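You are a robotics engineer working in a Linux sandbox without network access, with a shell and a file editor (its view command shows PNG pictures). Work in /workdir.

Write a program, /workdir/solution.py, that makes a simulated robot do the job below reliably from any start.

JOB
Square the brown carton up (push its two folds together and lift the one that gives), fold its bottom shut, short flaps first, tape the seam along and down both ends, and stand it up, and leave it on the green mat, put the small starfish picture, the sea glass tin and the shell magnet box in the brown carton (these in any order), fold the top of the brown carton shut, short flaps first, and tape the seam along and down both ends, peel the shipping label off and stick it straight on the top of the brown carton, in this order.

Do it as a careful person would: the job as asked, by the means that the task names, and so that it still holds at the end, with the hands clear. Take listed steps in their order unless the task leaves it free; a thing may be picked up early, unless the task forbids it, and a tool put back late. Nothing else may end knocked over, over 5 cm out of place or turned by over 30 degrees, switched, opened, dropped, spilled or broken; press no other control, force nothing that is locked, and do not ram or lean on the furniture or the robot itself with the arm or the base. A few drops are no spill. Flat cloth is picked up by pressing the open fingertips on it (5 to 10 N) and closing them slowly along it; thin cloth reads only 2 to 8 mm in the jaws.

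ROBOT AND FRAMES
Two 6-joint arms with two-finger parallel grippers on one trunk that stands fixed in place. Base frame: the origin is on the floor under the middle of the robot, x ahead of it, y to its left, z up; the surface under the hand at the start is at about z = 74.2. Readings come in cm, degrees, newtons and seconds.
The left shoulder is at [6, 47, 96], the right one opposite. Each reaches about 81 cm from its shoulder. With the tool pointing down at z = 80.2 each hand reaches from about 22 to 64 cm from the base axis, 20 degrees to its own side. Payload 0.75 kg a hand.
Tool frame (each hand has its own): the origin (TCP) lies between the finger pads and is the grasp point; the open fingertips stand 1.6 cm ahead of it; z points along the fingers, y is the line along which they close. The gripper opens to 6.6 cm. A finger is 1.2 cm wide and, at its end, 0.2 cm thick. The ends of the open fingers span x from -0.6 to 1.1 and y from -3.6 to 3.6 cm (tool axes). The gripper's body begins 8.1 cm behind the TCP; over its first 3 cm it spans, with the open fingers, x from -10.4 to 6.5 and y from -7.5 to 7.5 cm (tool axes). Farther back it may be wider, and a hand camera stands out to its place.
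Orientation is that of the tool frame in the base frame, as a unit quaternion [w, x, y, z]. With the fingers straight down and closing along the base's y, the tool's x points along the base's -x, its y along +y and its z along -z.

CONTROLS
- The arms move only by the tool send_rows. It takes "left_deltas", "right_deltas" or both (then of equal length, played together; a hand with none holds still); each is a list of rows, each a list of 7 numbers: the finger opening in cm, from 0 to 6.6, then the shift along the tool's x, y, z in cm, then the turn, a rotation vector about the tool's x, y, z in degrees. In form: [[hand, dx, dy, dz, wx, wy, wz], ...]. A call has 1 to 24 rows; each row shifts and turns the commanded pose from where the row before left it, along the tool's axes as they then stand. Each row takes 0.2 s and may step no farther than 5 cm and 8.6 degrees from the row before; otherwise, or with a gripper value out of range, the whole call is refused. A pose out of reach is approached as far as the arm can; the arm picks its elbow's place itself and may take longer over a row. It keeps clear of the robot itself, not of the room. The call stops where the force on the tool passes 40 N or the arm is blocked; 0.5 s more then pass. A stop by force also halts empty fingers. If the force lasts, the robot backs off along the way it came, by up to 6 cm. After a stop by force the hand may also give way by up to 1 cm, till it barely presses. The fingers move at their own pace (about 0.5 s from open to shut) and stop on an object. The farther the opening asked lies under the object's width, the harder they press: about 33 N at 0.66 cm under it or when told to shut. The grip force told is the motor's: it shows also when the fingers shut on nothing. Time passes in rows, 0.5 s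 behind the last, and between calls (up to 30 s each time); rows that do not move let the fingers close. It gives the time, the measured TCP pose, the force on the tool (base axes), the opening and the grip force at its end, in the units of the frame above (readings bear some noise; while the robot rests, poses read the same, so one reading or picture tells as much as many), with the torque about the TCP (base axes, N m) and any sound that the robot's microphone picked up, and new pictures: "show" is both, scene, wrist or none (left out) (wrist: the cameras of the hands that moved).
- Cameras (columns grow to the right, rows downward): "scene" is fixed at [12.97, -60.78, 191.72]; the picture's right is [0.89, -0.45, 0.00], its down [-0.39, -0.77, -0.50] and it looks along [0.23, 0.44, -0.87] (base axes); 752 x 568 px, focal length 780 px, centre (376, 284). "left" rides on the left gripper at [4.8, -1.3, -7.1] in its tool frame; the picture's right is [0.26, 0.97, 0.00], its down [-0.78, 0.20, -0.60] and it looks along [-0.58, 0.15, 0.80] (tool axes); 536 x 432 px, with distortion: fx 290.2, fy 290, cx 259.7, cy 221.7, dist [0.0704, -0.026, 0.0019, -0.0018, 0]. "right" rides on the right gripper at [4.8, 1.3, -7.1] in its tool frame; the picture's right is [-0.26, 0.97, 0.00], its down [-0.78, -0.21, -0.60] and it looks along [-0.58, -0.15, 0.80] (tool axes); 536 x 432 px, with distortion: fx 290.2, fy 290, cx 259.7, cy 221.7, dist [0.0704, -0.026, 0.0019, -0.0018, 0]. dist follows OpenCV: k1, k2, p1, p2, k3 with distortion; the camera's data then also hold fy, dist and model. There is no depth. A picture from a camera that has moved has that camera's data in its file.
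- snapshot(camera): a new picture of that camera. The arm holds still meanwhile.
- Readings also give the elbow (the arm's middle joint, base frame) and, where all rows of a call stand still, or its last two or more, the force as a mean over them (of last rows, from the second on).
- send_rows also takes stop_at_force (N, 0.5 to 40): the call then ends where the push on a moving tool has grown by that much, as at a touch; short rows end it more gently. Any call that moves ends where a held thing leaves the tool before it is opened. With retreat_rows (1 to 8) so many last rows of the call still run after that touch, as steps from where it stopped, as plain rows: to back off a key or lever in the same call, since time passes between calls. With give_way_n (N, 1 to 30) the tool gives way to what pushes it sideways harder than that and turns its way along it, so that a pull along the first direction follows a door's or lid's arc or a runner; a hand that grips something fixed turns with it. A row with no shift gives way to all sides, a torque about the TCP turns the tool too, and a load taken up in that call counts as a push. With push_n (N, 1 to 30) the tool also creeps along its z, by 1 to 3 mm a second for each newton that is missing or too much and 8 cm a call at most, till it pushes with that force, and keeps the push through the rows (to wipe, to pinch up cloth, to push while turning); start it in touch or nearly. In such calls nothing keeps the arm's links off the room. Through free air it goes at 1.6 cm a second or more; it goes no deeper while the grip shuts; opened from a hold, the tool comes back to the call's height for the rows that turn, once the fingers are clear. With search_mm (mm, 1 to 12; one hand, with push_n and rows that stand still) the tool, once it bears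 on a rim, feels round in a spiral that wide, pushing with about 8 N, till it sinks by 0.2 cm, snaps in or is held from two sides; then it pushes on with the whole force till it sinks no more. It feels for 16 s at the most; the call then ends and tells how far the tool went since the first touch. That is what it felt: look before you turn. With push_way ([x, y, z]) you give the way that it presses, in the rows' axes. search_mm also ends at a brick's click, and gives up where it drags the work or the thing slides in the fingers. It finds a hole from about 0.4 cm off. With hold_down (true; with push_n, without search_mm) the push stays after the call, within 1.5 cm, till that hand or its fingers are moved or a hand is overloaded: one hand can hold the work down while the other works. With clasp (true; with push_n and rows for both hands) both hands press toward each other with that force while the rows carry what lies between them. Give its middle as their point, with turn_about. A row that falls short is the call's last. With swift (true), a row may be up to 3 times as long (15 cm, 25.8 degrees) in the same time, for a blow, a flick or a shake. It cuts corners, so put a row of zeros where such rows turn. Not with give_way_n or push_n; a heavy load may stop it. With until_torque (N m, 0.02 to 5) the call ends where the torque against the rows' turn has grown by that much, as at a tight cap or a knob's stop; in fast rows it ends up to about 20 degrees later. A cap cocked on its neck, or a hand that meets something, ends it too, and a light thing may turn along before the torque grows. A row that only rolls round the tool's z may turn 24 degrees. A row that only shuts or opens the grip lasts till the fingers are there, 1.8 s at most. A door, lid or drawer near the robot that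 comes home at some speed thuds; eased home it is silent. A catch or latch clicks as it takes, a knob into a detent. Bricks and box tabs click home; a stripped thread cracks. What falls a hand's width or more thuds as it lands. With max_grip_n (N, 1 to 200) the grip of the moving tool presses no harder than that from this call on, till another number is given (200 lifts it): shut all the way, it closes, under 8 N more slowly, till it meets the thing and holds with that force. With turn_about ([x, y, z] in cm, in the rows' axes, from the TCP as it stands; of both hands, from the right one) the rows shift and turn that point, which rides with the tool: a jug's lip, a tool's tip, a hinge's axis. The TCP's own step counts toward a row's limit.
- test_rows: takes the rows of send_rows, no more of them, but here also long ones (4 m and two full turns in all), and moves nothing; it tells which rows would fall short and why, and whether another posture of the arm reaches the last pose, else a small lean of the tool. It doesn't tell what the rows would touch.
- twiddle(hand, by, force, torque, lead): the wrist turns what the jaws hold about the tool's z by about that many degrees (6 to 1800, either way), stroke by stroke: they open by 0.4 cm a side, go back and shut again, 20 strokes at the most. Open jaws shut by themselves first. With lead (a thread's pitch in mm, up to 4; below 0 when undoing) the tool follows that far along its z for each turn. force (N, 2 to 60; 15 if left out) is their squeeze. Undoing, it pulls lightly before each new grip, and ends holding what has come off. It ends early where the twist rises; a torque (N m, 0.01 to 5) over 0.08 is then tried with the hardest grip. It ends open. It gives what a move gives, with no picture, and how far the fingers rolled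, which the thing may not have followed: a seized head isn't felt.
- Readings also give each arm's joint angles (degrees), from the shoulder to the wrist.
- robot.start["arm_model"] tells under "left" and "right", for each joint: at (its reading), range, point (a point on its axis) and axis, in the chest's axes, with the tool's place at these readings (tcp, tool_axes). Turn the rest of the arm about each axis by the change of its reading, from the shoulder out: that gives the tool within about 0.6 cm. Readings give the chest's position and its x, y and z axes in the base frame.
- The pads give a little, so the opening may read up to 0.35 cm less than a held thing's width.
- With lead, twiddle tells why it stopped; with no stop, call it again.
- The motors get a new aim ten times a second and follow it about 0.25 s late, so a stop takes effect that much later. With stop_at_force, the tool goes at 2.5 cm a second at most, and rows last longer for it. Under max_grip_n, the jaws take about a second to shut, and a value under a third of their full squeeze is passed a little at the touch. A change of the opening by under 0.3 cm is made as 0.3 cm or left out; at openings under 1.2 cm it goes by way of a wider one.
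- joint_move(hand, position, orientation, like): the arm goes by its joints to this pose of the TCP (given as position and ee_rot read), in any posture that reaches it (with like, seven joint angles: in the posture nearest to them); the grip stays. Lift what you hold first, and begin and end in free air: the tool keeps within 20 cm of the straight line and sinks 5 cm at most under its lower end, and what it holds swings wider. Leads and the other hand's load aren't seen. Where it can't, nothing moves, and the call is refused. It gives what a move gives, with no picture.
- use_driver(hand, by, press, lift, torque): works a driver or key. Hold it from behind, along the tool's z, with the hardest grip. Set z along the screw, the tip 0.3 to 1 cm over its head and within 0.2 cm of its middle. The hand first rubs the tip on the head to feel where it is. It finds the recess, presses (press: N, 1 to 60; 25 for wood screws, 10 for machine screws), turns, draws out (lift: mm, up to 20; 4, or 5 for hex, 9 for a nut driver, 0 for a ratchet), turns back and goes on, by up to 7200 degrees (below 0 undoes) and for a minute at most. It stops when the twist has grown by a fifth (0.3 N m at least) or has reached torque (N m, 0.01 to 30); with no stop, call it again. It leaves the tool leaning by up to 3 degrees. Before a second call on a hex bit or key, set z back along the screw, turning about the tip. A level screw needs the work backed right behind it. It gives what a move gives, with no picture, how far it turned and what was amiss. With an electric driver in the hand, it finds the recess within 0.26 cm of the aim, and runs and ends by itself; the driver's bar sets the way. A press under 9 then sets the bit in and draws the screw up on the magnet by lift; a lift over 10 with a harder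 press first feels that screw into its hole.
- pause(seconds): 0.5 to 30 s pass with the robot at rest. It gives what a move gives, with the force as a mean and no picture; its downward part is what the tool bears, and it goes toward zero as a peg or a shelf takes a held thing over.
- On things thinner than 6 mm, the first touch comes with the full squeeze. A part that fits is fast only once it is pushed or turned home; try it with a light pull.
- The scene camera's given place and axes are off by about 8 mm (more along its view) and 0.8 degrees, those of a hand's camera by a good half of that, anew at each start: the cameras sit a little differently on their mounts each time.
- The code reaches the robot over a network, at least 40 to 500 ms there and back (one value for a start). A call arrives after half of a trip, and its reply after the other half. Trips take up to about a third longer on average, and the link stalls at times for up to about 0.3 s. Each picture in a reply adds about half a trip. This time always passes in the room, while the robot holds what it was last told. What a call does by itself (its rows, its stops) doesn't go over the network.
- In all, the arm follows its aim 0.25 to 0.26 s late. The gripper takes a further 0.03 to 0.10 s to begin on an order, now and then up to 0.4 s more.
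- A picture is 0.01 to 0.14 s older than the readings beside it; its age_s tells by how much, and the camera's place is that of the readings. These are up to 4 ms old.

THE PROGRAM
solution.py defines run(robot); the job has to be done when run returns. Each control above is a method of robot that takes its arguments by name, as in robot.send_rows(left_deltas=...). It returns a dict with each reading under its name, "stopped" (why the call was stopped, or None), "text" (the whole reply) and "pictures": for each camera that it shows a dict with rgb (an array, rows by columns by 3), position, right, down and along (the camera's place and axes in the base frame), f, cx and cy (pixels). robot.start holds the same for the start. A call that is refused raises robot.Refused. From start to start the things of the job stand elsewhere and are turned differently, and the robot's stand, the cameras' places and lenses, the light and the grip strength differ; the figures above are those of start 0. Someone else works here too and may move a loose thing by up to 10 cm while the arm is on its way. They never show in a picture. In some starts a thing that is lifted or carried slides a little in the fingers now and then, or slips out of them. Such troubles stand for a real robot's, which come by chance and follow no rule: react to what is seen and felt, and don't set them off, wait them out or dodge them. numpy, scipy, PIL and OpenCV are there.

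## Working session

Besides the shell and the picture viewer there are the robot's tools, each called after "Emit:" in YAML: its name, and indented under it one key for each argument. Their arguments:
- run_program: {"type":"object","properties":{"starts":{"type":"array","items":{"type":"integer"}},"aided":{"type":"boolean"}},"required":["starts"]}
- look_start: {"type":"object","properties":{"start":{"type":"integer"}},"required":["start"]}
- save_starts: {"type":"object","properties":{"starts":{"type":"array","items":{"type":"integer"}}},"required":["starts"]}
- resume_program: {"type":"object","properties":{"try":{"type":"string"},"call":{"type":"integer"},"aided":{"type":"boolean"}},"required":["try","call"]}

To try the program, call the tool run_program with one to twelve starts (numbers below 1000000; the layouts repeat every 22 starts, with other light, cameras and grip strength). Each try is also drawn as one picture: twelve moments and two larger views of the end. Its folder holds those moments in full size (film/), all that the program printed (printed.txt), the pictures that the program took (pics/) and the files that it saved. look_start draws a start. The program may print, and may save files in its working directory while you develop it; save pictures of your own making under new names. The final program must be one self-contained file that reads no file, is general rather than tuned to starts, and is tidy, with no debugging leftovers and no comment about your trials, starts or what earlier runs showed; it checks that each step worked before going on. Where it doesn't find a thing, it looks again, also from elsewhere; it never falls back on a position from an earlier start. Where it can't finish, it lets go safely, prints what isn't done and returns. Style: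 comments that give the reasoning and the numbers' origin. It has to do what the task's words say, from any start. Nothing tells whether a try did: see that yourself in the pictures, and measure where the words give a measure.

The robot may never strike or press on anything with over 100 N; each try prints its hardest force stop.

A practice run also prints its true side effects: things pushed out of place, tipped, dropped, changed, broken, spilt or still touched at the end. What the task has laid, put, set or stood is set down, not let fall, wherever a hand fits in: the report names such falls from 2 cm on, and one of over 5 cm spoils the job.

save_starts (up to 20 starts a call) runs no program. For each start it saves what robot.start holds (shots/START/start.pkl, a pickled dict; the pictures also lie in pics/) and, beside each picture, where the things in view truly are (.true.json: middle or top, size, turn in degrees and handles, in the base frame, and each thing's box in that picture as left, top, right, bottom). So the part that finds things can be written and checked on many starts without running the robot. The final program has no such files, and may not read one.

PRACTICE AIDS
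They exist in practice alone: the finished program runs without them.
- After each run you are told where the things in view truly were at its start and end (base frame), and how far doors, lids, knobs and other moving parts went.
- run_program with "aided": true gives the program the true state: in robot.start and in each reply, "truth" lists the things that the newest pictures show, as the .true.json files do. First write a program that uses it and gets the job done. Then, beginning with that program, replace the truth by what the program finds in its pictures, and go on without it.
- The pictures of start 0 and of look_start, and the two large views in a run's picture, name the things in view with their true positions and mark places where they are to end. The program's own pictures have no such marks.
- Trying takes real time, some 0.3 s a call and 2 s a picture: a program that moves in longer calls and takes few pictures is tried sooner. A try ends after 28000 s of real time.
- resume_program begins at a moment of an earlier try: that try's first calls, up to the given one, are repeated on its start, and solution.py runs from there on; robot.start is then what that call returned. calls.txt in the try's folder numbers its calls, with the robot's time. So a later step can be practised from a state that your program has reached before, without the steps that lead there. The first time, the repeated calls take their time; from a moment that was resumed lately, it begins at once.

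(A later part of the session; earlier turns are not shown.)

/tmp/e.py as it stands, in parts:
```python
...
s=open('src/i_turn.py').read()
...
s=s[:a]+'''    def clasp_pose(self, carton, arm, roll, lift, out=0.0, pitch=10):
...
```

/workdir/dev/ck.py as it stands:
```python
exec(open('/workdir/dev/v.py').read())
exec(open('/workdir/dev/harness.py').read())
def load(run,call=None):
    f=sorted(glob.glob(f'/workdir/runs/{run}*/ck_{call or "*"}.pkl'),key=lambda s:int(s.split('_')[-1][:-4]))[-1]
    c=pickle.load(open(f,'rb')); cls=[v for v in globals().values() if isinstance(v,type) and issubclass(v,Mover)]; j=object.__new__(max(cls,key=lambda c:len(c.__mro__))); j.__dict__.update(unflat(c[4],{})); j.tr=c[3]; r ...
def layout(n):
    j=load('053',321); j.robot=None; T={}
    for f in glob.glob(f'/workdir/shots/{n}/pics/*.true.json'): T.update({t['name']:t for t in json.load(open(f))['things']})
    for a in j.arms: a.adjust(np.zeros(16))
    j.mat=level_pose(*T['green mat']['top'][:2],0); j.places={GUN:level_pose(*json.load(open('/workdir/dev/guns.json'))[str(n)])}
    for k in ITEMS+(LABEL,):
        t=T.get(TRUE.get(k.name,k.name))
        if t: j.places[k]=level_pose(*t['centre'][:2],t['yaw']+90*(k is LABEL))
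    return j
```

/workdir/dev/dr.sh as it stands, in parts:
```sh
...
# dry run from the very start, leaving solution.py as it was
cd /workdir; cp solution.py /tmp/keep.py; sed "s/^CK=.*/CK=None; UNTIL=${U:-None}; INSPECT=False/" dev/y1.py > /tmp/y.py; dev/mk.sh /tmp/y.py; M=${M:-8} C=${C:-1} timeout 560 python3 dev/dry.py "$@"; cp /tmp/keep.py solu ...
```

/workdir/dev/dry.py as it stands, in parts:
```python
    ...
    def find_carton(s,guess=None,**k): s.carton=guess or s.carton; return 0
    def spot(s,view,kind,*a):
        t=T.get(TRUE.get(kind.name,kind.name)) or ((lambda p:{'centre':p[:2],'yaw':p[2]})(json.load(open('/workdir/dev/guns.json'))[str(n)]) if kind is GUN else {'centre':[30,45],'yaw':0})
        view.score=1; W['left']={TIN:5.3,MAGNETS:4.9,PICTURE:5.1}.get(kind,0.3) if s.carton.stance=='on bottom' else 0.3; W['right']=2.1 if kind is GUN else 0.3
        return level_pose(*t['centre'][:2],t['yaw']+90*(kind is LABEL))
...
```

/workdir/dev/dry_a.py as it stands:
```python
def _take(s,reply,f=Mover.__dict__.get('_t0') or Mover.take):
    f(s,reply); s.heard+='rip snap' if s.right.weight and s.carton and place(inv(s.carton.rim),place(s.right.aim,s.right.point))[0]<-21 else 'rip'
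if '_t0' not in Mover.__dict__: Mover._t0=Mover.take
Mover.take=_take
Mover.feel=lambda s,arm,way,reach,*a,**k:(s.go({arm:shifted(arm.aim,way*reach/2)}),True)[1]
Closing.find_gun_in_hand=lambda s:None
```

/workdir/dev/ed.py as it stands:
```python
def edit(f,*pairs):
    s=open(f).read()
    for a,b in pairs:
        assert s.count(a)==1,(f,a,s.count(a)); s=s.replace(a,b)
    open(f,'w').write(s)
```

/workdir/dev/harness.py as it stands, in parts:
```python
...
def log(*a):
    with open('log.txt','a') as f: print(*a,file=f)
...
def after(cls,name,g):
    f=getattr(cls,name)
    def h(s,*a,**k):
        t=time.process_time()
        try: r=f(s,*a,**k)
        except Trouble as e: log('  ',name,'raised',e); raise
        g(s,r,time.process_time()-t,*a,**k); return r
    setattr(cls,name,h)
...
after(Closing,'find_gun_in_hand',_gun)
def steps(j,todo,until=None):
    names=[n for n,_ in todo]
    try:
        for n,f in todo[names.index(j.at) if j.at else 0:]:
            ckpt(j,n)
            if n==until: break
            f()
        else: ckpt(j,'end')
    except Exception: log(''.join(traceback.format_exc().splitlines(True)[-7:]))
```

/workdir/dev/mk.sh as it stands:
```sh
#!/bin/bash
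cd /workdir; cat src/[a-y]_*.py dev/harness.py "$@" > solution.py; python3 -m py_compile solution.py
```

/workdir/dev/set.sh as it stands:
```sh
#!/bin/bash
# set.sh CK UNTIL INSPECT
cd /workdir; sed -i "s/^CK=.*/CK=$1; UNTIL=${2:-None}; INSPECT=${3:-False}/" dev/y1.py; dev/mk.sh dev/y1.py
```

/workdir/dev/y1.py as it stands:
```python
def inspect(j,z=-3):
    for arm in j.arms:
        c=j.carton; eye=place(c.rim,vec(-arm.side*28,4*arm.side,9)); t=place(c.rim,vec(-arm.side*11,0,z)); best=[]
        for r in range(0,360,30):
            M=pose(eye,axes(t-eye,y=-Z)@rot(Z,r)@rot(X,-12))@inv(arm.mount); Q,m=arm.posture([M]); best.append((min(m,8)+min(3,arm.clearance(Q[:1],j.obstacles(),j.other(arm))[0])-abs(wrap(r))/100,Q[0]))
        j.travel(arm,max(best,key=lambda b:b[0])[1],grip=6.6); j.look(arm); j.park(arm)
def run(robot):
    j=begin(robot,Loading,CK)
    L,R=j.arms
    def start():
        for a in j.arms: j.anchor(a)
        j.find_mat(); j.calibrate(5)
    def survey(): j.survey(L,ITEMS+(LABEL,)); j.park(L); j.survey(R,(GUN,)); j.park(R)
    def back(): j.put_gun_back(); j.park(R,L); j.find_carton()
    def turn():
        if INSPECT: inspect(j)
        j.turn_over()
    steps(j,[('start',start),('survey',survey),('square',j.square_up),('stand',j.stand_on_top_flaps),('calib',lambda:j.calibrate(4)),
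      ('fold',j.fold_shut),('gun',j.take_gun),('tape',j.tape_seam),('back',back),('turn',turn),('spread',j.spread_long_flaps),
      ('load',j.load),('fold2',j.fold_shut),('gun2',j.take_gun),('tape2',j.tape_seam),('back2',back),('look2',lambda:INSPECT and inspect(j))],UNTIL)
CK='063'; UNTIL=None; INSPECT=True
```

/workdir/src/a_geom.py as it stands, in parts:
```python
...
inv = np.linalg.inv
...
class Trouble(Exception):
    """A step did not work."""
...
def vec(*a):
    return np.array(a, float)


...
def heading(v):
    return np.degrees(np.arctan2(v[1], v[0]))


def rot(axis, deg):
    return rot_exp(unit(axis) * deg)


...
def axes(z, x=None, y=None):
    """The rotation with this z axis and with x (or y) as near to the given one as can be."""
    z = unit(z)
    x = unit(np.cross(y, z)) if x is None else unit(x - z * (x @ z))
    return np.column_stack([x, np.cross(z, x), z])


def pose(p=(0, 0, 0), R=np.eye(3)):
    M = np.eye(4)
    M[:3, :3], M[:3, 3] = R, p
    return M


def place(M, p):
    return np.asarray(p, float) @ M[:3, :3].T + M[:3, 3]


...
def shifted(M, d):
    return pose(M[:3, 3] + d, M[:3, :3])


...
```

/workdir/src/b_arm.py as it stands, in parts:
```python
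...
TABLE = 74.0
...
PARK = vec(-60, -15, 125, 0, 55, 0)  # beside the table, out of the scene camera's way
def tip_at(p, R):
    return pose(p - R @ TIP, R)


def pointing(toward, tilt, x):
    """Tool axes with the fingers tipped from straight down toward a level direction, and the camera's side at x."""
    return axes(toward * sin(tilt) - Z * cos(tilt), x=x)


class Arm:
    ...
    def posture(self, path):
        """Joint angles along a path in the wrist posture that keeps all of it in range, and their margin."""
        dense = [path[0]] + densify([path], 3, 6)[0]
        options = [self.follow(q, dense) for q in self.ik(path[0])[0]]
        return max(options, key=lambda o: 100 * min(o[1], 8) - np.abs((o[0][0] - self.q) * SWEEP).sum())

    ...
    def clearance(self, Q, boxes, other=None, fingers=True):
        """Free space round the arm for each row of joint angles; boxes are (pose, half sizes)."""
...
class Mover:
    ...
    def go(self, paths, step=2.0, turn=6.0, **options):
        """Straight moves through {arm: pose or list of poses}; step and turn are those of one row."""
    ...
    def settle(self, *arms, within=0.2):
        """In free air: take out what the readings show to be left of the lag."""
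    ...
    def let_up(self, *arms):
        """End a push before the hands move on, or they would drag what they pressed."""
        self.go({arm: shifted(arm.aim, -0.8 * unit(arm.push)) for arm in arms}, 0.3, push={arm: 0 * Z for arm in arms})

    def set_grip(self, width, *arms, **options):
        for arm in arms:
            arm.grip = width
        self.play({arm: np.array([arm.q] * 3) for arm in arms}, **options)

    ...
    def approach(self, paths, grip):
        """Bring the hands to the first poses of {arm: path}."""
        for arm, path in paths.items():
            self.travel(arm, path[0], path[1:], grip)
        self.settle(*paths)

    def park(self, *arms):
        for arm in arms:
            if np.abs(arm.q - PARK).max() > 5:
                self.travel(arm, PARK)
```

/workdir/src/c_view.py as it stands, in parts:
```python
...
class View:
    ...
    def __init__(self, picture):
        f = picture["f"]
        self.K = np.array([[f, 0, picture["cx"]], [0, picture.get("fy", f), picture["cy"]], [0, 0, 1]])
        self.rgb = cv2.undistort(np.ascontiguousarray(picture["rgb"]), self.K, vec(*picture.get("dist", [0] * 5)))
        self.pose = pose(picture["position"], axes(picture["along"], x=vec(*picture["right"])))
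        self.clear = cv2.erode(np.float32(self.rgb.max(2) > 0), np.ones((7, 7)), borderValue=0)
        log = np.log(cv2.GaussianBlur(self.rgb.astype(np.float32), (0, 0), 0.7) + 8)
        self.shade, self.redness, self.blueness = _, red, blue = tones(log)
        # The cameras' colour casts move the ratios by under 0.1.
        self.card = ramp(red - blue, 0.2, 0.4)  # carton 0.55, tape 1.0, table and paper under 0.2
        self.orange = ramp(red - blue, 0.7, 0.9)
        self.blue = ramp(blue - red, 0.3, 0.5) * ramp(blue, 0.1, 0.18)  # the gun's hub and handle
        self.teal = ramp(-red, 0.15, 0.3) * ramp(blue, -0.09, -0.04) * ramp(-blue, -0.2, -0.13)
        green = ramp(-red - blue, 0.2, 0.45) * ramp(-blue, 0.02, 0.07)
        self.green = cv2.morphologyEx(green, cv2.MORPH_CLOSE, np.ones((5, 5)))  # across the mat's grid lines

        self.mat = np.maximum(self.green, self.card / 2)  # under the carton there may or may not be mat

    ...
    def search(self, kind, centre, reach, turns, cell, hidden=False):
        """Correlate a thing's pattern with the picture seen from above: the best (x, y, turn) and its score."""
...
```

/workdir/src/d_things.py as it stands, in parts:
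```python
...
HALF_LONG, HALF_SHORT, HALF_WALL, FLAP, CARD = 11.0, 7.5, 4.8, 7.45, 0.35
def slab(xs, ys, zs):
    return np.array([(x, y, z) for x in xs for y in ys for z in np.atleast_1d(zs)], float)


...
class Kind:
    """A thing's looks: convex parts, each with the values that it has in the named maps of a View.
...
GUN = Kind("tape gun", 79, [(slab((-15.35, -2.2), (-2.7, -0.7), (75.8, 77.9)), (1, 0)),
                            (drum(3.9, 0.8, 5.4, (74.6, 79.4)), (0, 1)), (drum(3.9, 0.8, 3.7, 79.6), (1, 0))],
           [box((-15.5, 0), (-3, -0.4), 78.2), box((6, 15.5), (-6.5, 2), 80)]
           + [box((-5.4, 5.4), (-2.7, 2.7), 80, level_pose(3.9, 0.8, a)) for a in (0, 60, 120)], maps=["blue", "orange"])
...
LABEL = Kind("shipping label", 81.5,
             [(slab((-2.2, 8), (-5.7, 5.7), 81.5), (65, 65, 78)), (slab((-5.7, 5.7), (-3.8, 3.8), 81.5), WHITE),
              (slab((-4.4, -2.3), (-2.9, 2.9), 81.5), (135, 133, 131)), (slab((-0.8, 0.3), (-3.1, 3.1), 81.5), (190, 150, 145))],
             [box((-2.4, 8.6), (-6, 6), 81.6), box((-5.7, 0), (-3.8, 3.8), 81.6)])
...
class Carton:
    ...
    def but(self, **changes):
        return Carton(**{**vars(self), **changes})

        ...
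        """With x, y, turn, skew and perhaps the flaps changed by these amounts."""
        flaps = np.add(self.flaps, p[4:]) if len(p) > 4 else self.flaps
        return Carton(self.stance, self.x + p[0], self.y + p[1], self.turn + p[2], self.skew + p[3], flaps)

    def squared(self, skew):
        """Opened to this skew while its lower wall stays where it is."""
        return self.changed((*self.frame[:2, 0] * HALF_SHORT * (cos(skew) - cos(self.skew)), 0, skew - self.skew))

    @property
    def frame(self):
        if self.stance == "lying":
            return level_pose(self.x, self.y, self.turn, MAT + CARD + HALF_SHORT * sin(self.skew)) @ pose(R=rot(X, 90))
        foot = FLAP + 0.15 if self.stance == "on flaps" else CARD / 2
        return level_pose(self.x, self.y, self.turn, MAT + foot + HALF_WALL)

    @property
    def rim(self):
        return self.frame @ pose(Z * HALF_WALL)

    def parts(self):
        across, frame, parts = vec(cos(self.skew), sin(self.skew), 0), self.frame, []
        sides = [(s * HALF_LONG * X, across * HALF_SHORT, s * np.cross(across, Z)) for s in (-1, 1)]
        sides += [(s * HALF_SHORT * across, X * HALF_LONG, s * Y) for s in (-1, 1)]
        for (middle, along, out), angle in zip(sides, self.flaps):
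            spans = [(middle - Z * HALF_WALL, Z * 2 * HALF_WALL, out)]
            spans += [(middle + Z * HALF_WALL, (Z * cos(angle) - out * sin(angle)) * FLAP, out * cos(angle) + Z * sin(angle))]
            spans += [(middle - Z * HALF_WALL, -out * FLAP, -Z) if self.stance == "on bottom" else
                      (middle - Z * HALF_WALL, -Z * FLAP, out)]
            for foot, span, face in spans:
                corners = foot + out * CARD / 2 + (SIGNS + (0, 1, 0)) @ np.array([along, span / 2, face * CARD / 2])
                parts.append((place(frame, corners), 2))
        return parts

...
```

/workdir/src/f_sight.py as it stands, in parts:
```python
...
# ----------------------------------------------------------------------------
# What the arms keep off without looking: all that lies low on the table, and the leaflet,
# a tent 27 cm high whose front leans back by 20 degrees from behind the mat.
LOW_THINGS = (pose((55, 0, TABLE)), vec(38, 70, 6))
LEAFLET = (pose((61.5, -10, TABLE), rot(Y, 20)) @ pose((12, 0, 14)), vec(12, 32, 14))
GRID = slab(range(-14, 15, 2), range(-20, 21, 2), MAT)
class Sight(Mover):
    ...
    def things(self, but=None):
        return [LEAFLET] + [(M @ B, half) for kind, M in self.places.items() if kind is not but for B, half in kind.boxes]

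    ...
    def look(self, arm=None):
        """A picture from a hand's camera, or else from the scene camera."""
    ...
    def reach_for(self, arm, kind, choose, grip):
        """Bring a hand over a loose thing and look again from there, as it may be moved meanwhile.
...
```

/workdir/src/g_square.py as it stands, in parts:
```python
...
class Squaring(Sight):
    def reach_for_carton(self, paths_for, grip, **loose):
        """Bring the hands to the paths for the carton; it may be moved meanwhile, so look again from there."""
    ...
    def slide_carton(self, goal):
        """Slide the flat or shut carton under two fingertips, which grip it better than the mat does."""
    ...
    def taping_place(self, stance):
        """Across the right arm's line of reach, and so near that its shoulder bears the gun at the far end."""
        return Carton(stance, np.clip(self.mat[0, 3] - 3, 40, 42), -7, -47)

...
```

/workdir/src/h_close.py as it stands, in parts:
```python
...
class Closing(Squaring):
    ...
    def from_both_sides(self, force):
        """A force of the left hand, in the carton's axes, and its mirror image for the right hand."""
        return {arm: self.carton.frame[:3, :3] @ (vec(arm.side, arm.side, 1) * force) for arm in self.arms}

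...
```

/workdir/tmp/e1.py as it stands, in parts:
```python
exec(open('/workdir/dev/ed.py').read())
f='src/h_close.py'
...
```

View /workdir/tmp/m.png

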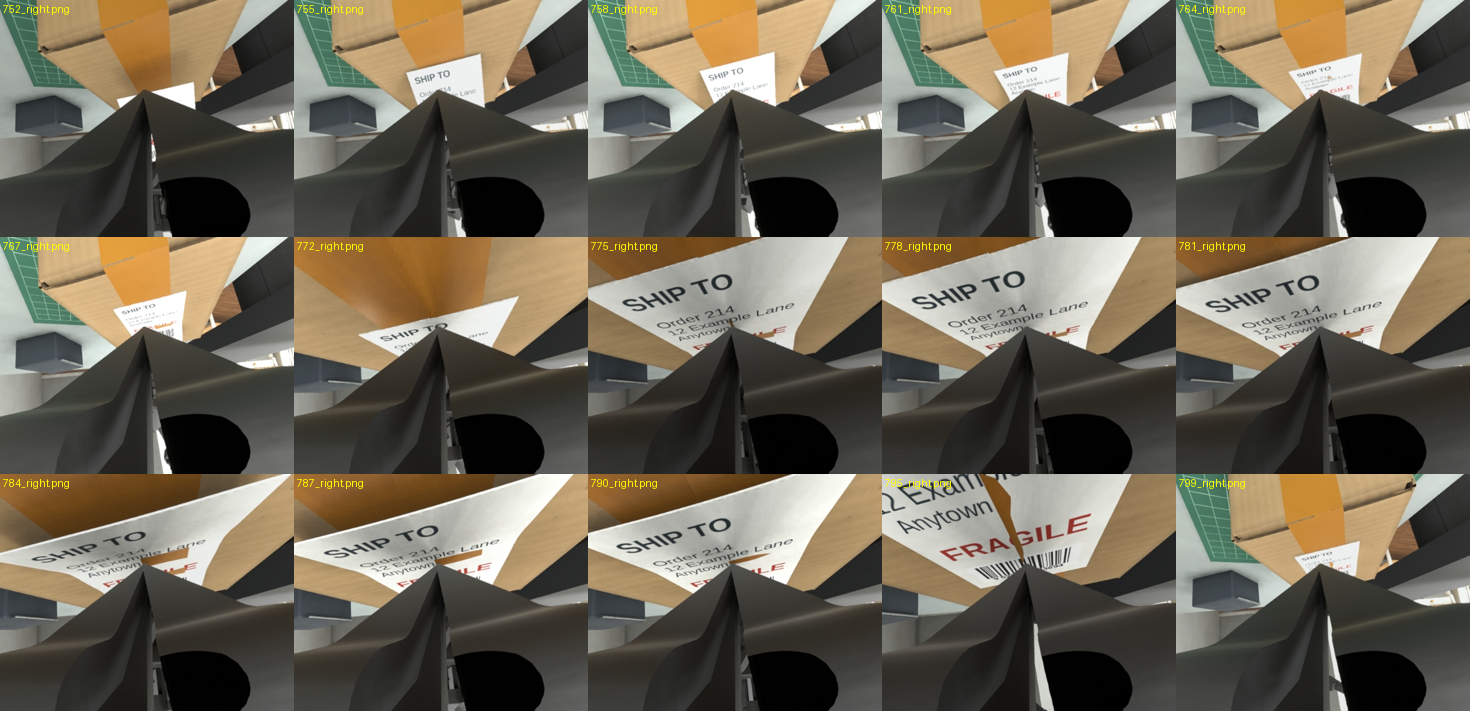

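```bash
cd /workdir; cat > src/k_label.py <<'EOF'
# ----------------------------------------------------------------------------
# The label.  A point of its way is (x, z, slope): where the pinched spot is, from
# the middle of the flat label, and how steeply the label runs down from there.
# ----------------------------------------------------------------------------
PINCH = (-4, 0.1, 15)
# The 9.7 cm beyond the pinch do not stretch, and droop by 14 degrees: both ways keep them just taut.
PEELING = ((-3.8, 1, 25), (-3, 2.5, 30), (-2, 4, 30), (-0.5, 6, 30), (1, 8, 30), (1.5, 12, 25))
LAYING = ((-1.9, 9, 25), (-1.9, 5.9, 25), (-2.8, 4.3, 25), (-3.5, 2.7, 25), (-3.9, 1.3, 23), (-4.1, 0.6, 22))
LEAVING = ((-4.1, 1.3, 22), (-8, 1.6, 22), (-11, 5, 22))
# One finger above the label and one under it, from straight ahead or aslant, with the camera on either side.
HOLDS = [tip_at(0 * Z, rot(Z, turn) @ axes(X, x=side * Y)) for turn in (0, -15, 15, -30, 30, -45, 45) for side in (1, -1)]


def label_way(frame, points, hold):
    return [frame @ pose((x, 0, z), rot(Y, slope)) @ hold for x, z, slope in points]


class Labelling(Loading):
    def peeling_path(self, M, hold):
        path = label_way(shifted(M, LABEL.level * Z), ((-6, 9, 55), (-9, 1.5, 15), (-7.2, 0.8, 15), PINCH) + PEELING, hold)
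        return [path[0] @ pose(-2 * X)] + path[1:]  # the first pose has the whole label in the camera's view

    def label_room(self, M, carton, hold):
        """Room in cm for peeling and laying; a wrist within 16 degrees of straight counts as cramped."""
        left, boxes = self.left, self.things(but=LABEL)
        ways = ((self.peeling_path(M, hold)[1:], boxes + carton.boxes()), (label_way(carton.top, LAYING + LEAVING, hold), boxes))
        return min(2, *(min(left.room(path, boxes), np.abs(left.posture(path)[0][:, 4]).min() / 8) for path, boxes in ways))

    def labelling_place(self):
        """Wholly on the mat, and out of the way of the hand that fetches the label."""
        best = None
        for y, turn in ((0, -60), (0, -75), (-6, -60), (-6, -75), (0, -90), (-6, -90)):
            carton = self.carton.but(x=self.mat[0, 3] - 1, y=self.mat[1, 3] + y, turn=turn)
            room = max(self.label_room(self.places[LABEL], carton, hold) for hold in HOLDS)
            if best is None or room > best[0]:
                best = room, carton
            if room == 2:
                break
        return best[1]

    def peel_label(self):
        """Returns the tool's pose on the label."""
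        left = self.left

        def choose(M):
            return self.peeling_path(M, max(HOLDS, key=lambda hold: self.label_room(M, self.carton, hold)))

        for _ in range(3):
            path = self.reach_for(left, LABEL, choose, 6.6)
            feeder, left.grip = self.places[LABEL], 3
            self.go({left: path[1:3]}, 1.2)
            self.settle(left)
            self.go({left: path[3]}, 0.6)
            self.settle(left)
            self.set_grip(0, left, max_grip_n=200)
            self.go({left: path[4:]}, 0.4)
            if self.spot(self.look(left), LABEL, feeder[:2, 3], 2) is None:
                return inv(label_way(shifted(feeder, LABEL.level * Z), [PINCH], np.eye(4))[0]) @ path[3]
        raise Trouble("the label could not be peeled off")

    def rubbing_pose(self, arm, x, y, z):
        """Closed fingertips on the carton's top, with the hands leaning apart."""
        toward, camera = (rot(Z, -15) @ X, -Z) if arm is self.left else (rot(Z, -50) @ -X, -Z)
        return self.carton.top @ tip_at(vec(x, y, z), pointing(toward, 40, camera))

    def stick_label(self):
        left, right = self.arms
        self.slide_carton(self.labelling_place())
        self.park(right, left)
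        hold = self.peel_label()
        left.load = np.array([(0, 0, 5, 5.0), (0, 0, 9, 5)])
        self.reach_for_carton(lambda carton: {left: label_way(carton.top, LAYING + LEAVING, hold)}, 0)
        left.load = np.zeros((0, 4))
        self.settle(left)
        self.go({left: label_way(self.carton.top, LAYING[1:], hold)}, 0.4)

        # The glue also holds the lower finger, so the right hand presses the far half on before that is drawn out.
        path = [self.rubbing_pose(right, x, 0, z) for x, z in ((6, 7), (4.5, 2), (4.5, 0), (1, 0))]
        self.approach({right: path}, 0)
        self.go({right: path[1]}, 1)
        self.settle(right)
        self.go({right: path[2]}, 0.5, push={right: -6 * Z})
        self.go({right: path[3]}, 0.5)
        left.grip = 1.5
        self.go({left: label_way(self.carton.top, LEAVING, hold)}, 0.35)
        self.let_up(right)
        self.go({right: self.rubbing_pose(right, 3, 0, 3)}, 1)

        # Smoothed outward with both hands at once, the carton stays in its place.
        self.approach({left: [self.rubbing_pose(left, x, 0, z) for x, z in ((-6, 7), (-5, 0), (0, 0))]}, 0)
        for middle, y in ((-1.7, 0), (0, 2.6), (1.7, -2.6)):
            def both(out, z, shift=middle):
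                return {arm: self.rubbing_pose(arm, shift - arm.side * out, y, z) for arm in self.arms}

            self.go(both(2.2, 1.5), 1)
            self.settle(left, right)
            self.go(both(2.2, 0), 0.5, push=self.from_both_sides((0, 0, -5)))
            self.go(both(5.4, 0, 0), 0.4)
            self.let_up(left, right)
            self.go(both(5.4, 2, 0), 1)
        self.go(both(7, 7, 0))
        self.park(right, left)
        self.find_carton()
        self.check_label()

    def check_label(self):
        top = self.carton.top
        stuck = Kind("label", top[2, 3], [(slab((-5.7, 5.7), (-3.8, 3.8), 0), [1])], maps=["paper"])
        (*_, turn), score = self.look().search(stuck, top[:2, 3], 2.5, self.carton.turn + np.arange(-20, 21), 0.2)
        if score < 0.5 or abs(turn - self.carton.turn) > 10:
            raise Trouble("the label is not straight on the carton's top")


EOF
python3 - <<'EOF'
exec(open('/workdir/dev/ed.py').read())
edit('src/d_things.py',('''    def parts(self):
        across''','''    @property
    def top(self):
        """On the shut flaps."""
        return self.frame @ pose(Z * (HALF_WALL + CARD / 2))

    def parts(self):
        across'''))
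edit('src/c_view.py',('''        self.orange = ramp''','''        self.paper = 1 - self.card
        self.orange = ramp'''))
edit('dev/y1.py',("Loading","Labelling"),("('look2',lambda:INSPECT and inspect(j))]","('look2',lambda:INSPECT and inspect(j)),('label',j.stick_label)]"))
edit('dev/harness.py',("def steps(j,todo","""def _search(v,r,t,kind,*a):
    if kind.name=='label': log('   label on top',r[0],'%.2f'%r[1])
after(View,'search',_search)
def steps(j,todo"""))
EOF
cat >> dev/dry_a.py <<'EOF'
Labelling.check_label=lambda s:None
def _spot(s,view,kind,*a,f=Sight.spot): return None if kind is LABEL and s.left.grip==0 else f(s,view,kind,*a)
Sight.spot=_spot
EOF
cat > tmp/t9.py <<'EOF'
exec(open('/workdir/dev/ck.py').read())
for n in range(20):
    j=layout(n); j.carton=j.taping_place('on bottom').but(flaps=(90,)*4); L,R=j.arms; L.q=R.q=PARK; L.grip=3
    if LABEL not in j.places: print(n,'no label'); continue
    j.places={k:v for k,v in j.places.items() if k in(GUN,LABEL)}
    t=time.time(); c=j.carton=j.labelling_place(); M=j.places[LABEL]; rooms=[j.label_room(M,c,h) for h in HOLDS]; k=int(np.argmax(rooms)); o=''
    L.grip=R.grip=0
    for arm in j.arms:
        Q,m=arm.posture([j.rubbing_pose(arm,x*-arm.side,y,z) for x,y,z in((7,0,7),(5,2.6,0),(0,2.6,0),(0,-2.6,0),(5,-2.6,0))]); o+=' %s m%.0f q5 %.0f'%(arm.name[0],m,np.abs(Q[:,4]).min())
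    R.q_read=R.posture([j.rubbing_pose(R,1,0,0)])[0][0]
    o+=' apart %.1f %.1f'%tuple(L.clearance(L.posture([P])[0][:1]+0*vec(0,0,0,0,0,0),[],R,False)[0] for P in(label_way(c.top,LAYING,HOLDS[k])[-1],j.rubbing_pose(L,-3.4,0,0)))
    print(n,M[:2,3],'%.0f'%heading(M[:,0]),'place',c.x,c.y,c.turn,'hold',k,'room %.1f'%max(rooms),o,'%.1fs'%(time.time()-t))
EOF
python3 tmp/t9.py
```

```text
0 [62.9 25.7] 23 place 41.8 -1.5 -60 hold 3 room 2.0  l m33 q5 21 r m35 q5 19 apart 2.8 -0.3 0.9s
1 [64.7 28. ] -7 place 41.8 -1.5 -60 hold 4 room 2.0  l m33 q5 21 r m35 q5 19 apart 2.8 -0.3 0.8s
2 [58.6 28.8] -5 place 41.8 -1.5 -60 hold 0 room 2.0  l m33 q5 21 r m35 q5 19 apart 2.8 -0.3 0.7s
3 [67.1 25.9] -15 place 41.8 -1.5 -60 hold 2 room 2.0  l m33 q5 21 r m35 q5 19 apart 2.8 -0.3 0.6s
4 [51.8 29.3] 11 place 41.8 -1.5 -60 hold 0 room 2.0  l m33 q5 21 r m35 q5 19 apart 2.8 -0.3 0.6s
5 [58.1 28.3] -11 place 41.8 -1.5 -60 hold 0 room 2.0  l m33 q5 21 r m35 q5 19 apart 2.8 -0.3 0.6s
6 [60.  28.3] -27 place 41.8 -1.5 -60 hold 1 room 2.0  l m33 q5 21 r m35 q5 19 apart 2.8 -0.3 0.7s
7 [67.3 18.4] 16 place 46.8 -6.5 -60 hold 4 room -1.4  l m19 q5 28 r m34 q5 25 apart 2.8 -0.3 2.3s
8 [66.  25.1] 16 place 41.8 -1.5 -60 hold 1 room 2.0  l m33 q5 21 r m35 q5 19 apart 2.8 -0.3 0.7s
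9 [48.2 29.4] -1 place 36.8 -1.5 -60 hold 6 room 2.0  l m39 q5 15 r m40 q5 14 apart 2.8 -0.3 0.9s
10 [60.  26.4] -7 place 46.8 -6.5 -60 hold 6 room 2.0  l m19 q5 28 r m34 q5 25 apart 2.8 -0.3 0.8s
11 [62.7 25.6] 22 place 46.8 -6.5 -60 hold 2 room 2.0  l m19 q5 28 r m34 q5 25 apart 2.8 -0.3 0.9s
12 [66.1 23.4] 2 place 46.8 -6.5 -60 hold 10 room 1.2  l m19 q5 28 r m34 q5 25 apart 2.7 -0.3 2.8s
13 [54.4 30.7] -7 place 36.8 -1.5 -60 hold 0 room 2.0  l m39 q5 15 r m40 q5 14 apart 2.8 -0.3 0.8s
14 [58.2 28.5] -5 place 41.8 -1.5 -60 hold 0 room 2.0  l m33 q5 21 r m35 q5 19 apart 2.8 -0.3 0.8s
15 [58.  25.9] 34 place 46.8 -6.5 -60 hold 2 room 2.0  l m19 q5 28 r m34 q5 25 apart 2.8 -0.3 0.9s
16 [58.3 25.9] 4 place 46.8 -6.5 -60 hold 2 room 2.0  l m19 q5 28 r m34 q5 25 apart 2.8 -0.3 0.9s
17 [69.1 20.8] -6 place 46.8 -6.5 -60 hold 10 room -1.7  l m19 q5 28 r m34 q5 25 apart 2.7 -0.3 2.3s
18 [56.5 29.3] -23 place 41.8 -1.5 -60 hold 0 room 2.0  l m33 q5 21 r m35 q5 19 apart 2.8 -0.3 0.7s
19 [58.1 30.9] 9 place 41.8 -1.5 -60 hold 0 room 2.0  l m33 q5 21 r m35 q5 19 apart 2.8 -0.3 0.8s
```

```bash
cd /workdir; python3 - <<'EOF'
exec(open('/workdir/dev/ed.py').read())
edit('src/f_sight.py',('''# What the arms keep off without looking: all that lies low on the table, and the leaflet,
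# a tent 27 cm high whose front leans back by 20 degrees from behind the mat.
''','''# What the arms keep off without looking: all that lies low on the table, and the leaflet,
# a tent 27 cm high whose front leans back by 20 degrees, from 4 cm or more behind the mat.
'''),
('''        return [LEAFLET] + [(M @ B''','''        leaflet = shifted(LEAFLET[0], X * (0 if self.mat is None else max(0, self.mat[0, 3] - 42.5))), LEAFLET[1]
        return [leaflet] + [(M @ B'''),("(pose((61.5, -10, TABLE), rot(Y, 20)) @ pose((12, 0, 14)), vec(12, 32, 14))","(pose((61.5, -11, TABLE), rot(Y, 20)) @ pose((12, 0, 14)), vec(12, 31, 14))"))
EOF
python3 tmp/t9.py | grep -v "room 2.0"; dev/set.sh "'065'" None False;  CKP=065,604 M=30 C=5 timeout 200 python3 dev/dry.py 15
```

```text
17 [69.1 20.8] -6 place 46.8 -6.5 -75 hold 1 room 1.9  l m10 q5 42 r m36 q5 13 apart 2.8 -0.3 2.0s
15 3s cpu == end call 663 t 623 stick_label.l:23/-1.4
```

```bash
cd /workdir && wc -l src/*.py dev/y1.py dev/harness.py solution.py
```

```text
   116 src/a_geom.py
   379 src/b_arm.py
   140 src/c_view.py
   141 src/d_things.py
    96 src/e_calib.py
   191 src/f_sight.py
   144 src/g_square.py
   279 src/h_close.py
    74 src/i_turn.py
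    88 src/j_load.py
   113 src/k_label.py
    21 dev/y1.py
   127 dev/harness.py
  1909 solution.py
  3818 total
```

```bash
cd /workdir && cat src/k_label.py dev/y1.py
```

```text
# ----------------------------------------------------------------------------
# The label.  A point of its way is (x, z, slope): where the pinched spot is, from
# the middle of the flat label, and how steeply the label runs down from there.
# ----------------------------------------------------------------------------
PINCH = (-4, 0.1, 15)
# The 9.7 cm beyond the pinch do not stretch, and droop by 14 degrees: both ways keep them just taut.
PEELING = ((-3.8, 1, 25), (-3, 2.5, 30), (-2, 4, 30), (-0.5, 6, 30), (1, 8, 30), (1.5, 12, 25))
LAYING = ((-1.9, 9, 25), (-1.9, 5.9, 25), (-2.8, 4.3, 25), (-3.5, 2.7, 25), (-3.9, 1.3, 23), (-4.1, 0.6, 22))
LEAVING = ((-4.1, 1.3, 22), (-8, 1.6, 22), (-11, 5, 22))
# One finger above the label and one under it, from straight ahead or aslant, with the camera on either side.
HOLDS = [tip_at(0 * Z, rot(Z, turn) @ axes(X, x=side * Y)) for turn in (0, -15, 15, -30, 30, -45, 45) for side in (1, -1)]


def label_way(frame, points, hold):
    return [frame @ pose((x, 0, z), rot(Y, slope)) @ hold for x, z, slope in points]


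class Labelling(Loading):
    def peeling_path(self, M, hold):
        path = label_way(shifted(M, LABEL.level * Z), ((-6, 9, 55), (-9, 1.5, 15), (-7.2, 0.8, 15), PINCH) + PEELING, hold)
        return [path[0] @ pose(-2 * X)] + path[1:]  # the first pose has the whole label in the camera's view

    def label_room(self, M, carton, hold):
        """Room in cm for peeling and laying; a wrist within 16 degrees of straight counts as cramped."""
        left, boxes = self.left, self.things(but=LABEL)
        ways = ((self.peeling_path(M, hold)[1:], boxes + carton.boxes()), (label_way(carton.top, LAYING + LEAVING, hold), boxes))
        return min(2, *(min(left.room(path, boxes), np.abs(left.posture(path)[0][:, 4]).min() / 8) for path, boxes in ways))

    def labelling_place(self):
        """Wholly on the mat, and out of the way of the hand that fetches the label."""
        best = None
        for y, turn in ((0, -60), (0, -75), (-6, -60), (-6, -75), (0, -90), (-6, -90)):
            carton = self.carton.but(x=self.mat[0, 3] - 1, y=self.mat[1, 3] + y, turn=turn)
            room = max(self.label_room(self.places[LABEL], carton, hold) for hold in HOLDS)
            if best is None or room > best[0]:
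                best = room, carton
            if room == 2:
                break
        return best[1]

    def peel_label(self):
        """Returns the tool's pose on the label."""
        left = self.left

        def choose(M):
            return self.peeling_path(M, max(HOLDS, key=lambda hold: self.label_room(M, self.carton, hold)))

        for _ in range(3):
            path = self.reach_for(left, LABEL, choose, 6.6)
            feeder, left.grip = self.places[LABEL], 3
            self.go({left: path[1:3]}, 1.2)
            self.settle(left)
            self.go({left: path[3]}, 0.6)
            self.settle(left)
            self.set_grip(0, left, max_grip_n=200)
            self.go({left: path[4:]}, 0.4)
            if self.spot(self.look(left), LABEL, feeder[:2, 3], 2) is None:
                return inv(label_way(shifted(feeder, LABEL.level * Z), [PINCH], np.eye(4))[0]) @ path[3]
        raise Trouble("the label could not be peeled off")

    def rubbing_pose(self, arm, x, y, z):
        """Closed fingertips on the carton's top, with the hands leaning apart."""
        toward, camera = (rot(Z, -15) @ X, -Z) if arm is self.left else (rot(Z, -50) @ -X, -Z)
        return self.carton.top @ tip_at(vec(x, y, z), pointing(toward, 40, camera))

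    def stick_label(self):
        left, right = self.arms
        self.slide_carton(self.labelling_place())
        self.park(right, left)
        hold = self.peel_label()
        left.load = np.array([(0, 0, 5, 5.0), (0, 0, 9, 5)])
        self.reach_for_carton(lambda carton: {left: label_way(carton.top, LAYING + LEAVING, hold)}, 0)
        left.load = np.zeros((0, 4))
        self.settle(left)
        self.go({left: label_way(self.carton.top, LAYING[1:], hold)}, 0.4)

        # The glue also holds the lower finger, so the right hand presses the far half on before that is drawn out.
        path = [self.rubbing_pose(right, x, 0, z) for x, z in ((6, 7), (4.5, 2), (4.5, 0), (1, 0))]
        self.approach({right: path}, 0)
        self.go({right: path[1]}, 1)
        self.settle(right)
        self.go({right: path[2]}, 0.5, push={right: -6 * Z})
        self.go({right: path[3]}, 0.5)
        left.grip = 1.5
        self.go({left: label_way(self.carton.top, LEAVING, hold)}, 0.35)
        self.let_up(right)
        self.go({right: self.rubbing_pose(right, 3, 0, 3)}, 1)

        # Smoothed outward with both hands at once, the carton stays in its place.
        self.approach({left: [self.rubbing_pose(left, x, 0, z) for x, z in ((-6, 7), (-5, 0), (0, 0))]}, 0)
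        for middle, y in ((-1.7, 0), (0, 2.6), (1.7, -2.6)):
            def both(out, z, shift=middle):
                return {arm: self.rubbing_pose(arm, shift - arm.side * out, y, z) for arm in self.arms}

            self.go(both(2.2, 1.5), 1)
            self.settle(left, right)
            self.go(both(2.2, 0), 0.5, push=self.from_both_sides((0, 0, -5)))
            self.go(both(5.4, 0, 0), 0.4)
            self.let_up(left, right)
            self.go(both(5.4, 2, 0), 1)
        self.go(both(7, 7, 0))
        self.park(right, left)
        self.find_carton()
        self.check_label()

    def check_label(self):
        top = self.carton.top
        stuck = Kind("label", top[2, 3], [(slab((-5.7, 5.7), (-3.8, 3.8), 0), [1])], maps=["paper"])
        (*_, turn), score = self.look().search(stuck, top[:2, 3], 2.5, self.carton.turn + np.arange(-20, 21), 0.2)
        if score < 0.5 or abs(turn - self.carton.turn) > 10:
            raise Trouble("the label is not straight on the carton's top")


def inspect(j,z=-3):
    for arm in j.arms:
        c=j.carton; eye=place(c.rim,vec(-arm.side*28,4*arm.side,9)); t=place(c.rim,vec(-arm.side*11,0,z)); best=[]
        for r in range(0,360,30):
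            M=pose(eye,axes(t-eye,y=-Z)@rot(Z,r)@rot(X,-12))@inv(arm.mount); Q,m=arm.posture([M]); best.append((min(m,8)+min(3,arm.clearance(Q[:1],j.obstacles(),j.other(arm))[0])-abs(wrap(r))/100,Q[0]))
        j.travel(arm,max(best,key=lambda b:b[0])[1],grip=6.6); j.look(arm); j.park(arm)
def run(robot):
    j=begin(robot,Labelling,CK)
    L,R=j.arms
    def start():
        for a in j.arms: j.anchor(a)
        j.find_mat(); j.calibrate(5)
    def survey(): j.survey(L,ITEMS+(LABEL,)); j.park(L); j.survey(R,(GUN,)); j.park(R)
    def back(): j.put_gun_back(); j.park(R,L); j.find_carton()
    def turn():
        if INSPECT: inspect(j)
        j.turn_over()
    steps(j,[('start',start),('survey',survey),('square',j.square_up),('stand',j.stand_on_top_flaps),('calib',lambda:j.calibrate(4)),
      ('fold',j.fold_shut),('gun',j.take_gun),('tape',j.tape_seam),('back',back),('turn',turn),('spread',j.spread_long_flaps),
      ('load',j.load),('fold2',j.fold_shut),('gun2',j.take_gun),('tape2',j.tape_seam),('back2',back),('look2',lambda:INSPECT and inspect(j)),('label',j.stick_label)],UNTIL)
CK='065'; UNTIL=None; INSPECT=False
```

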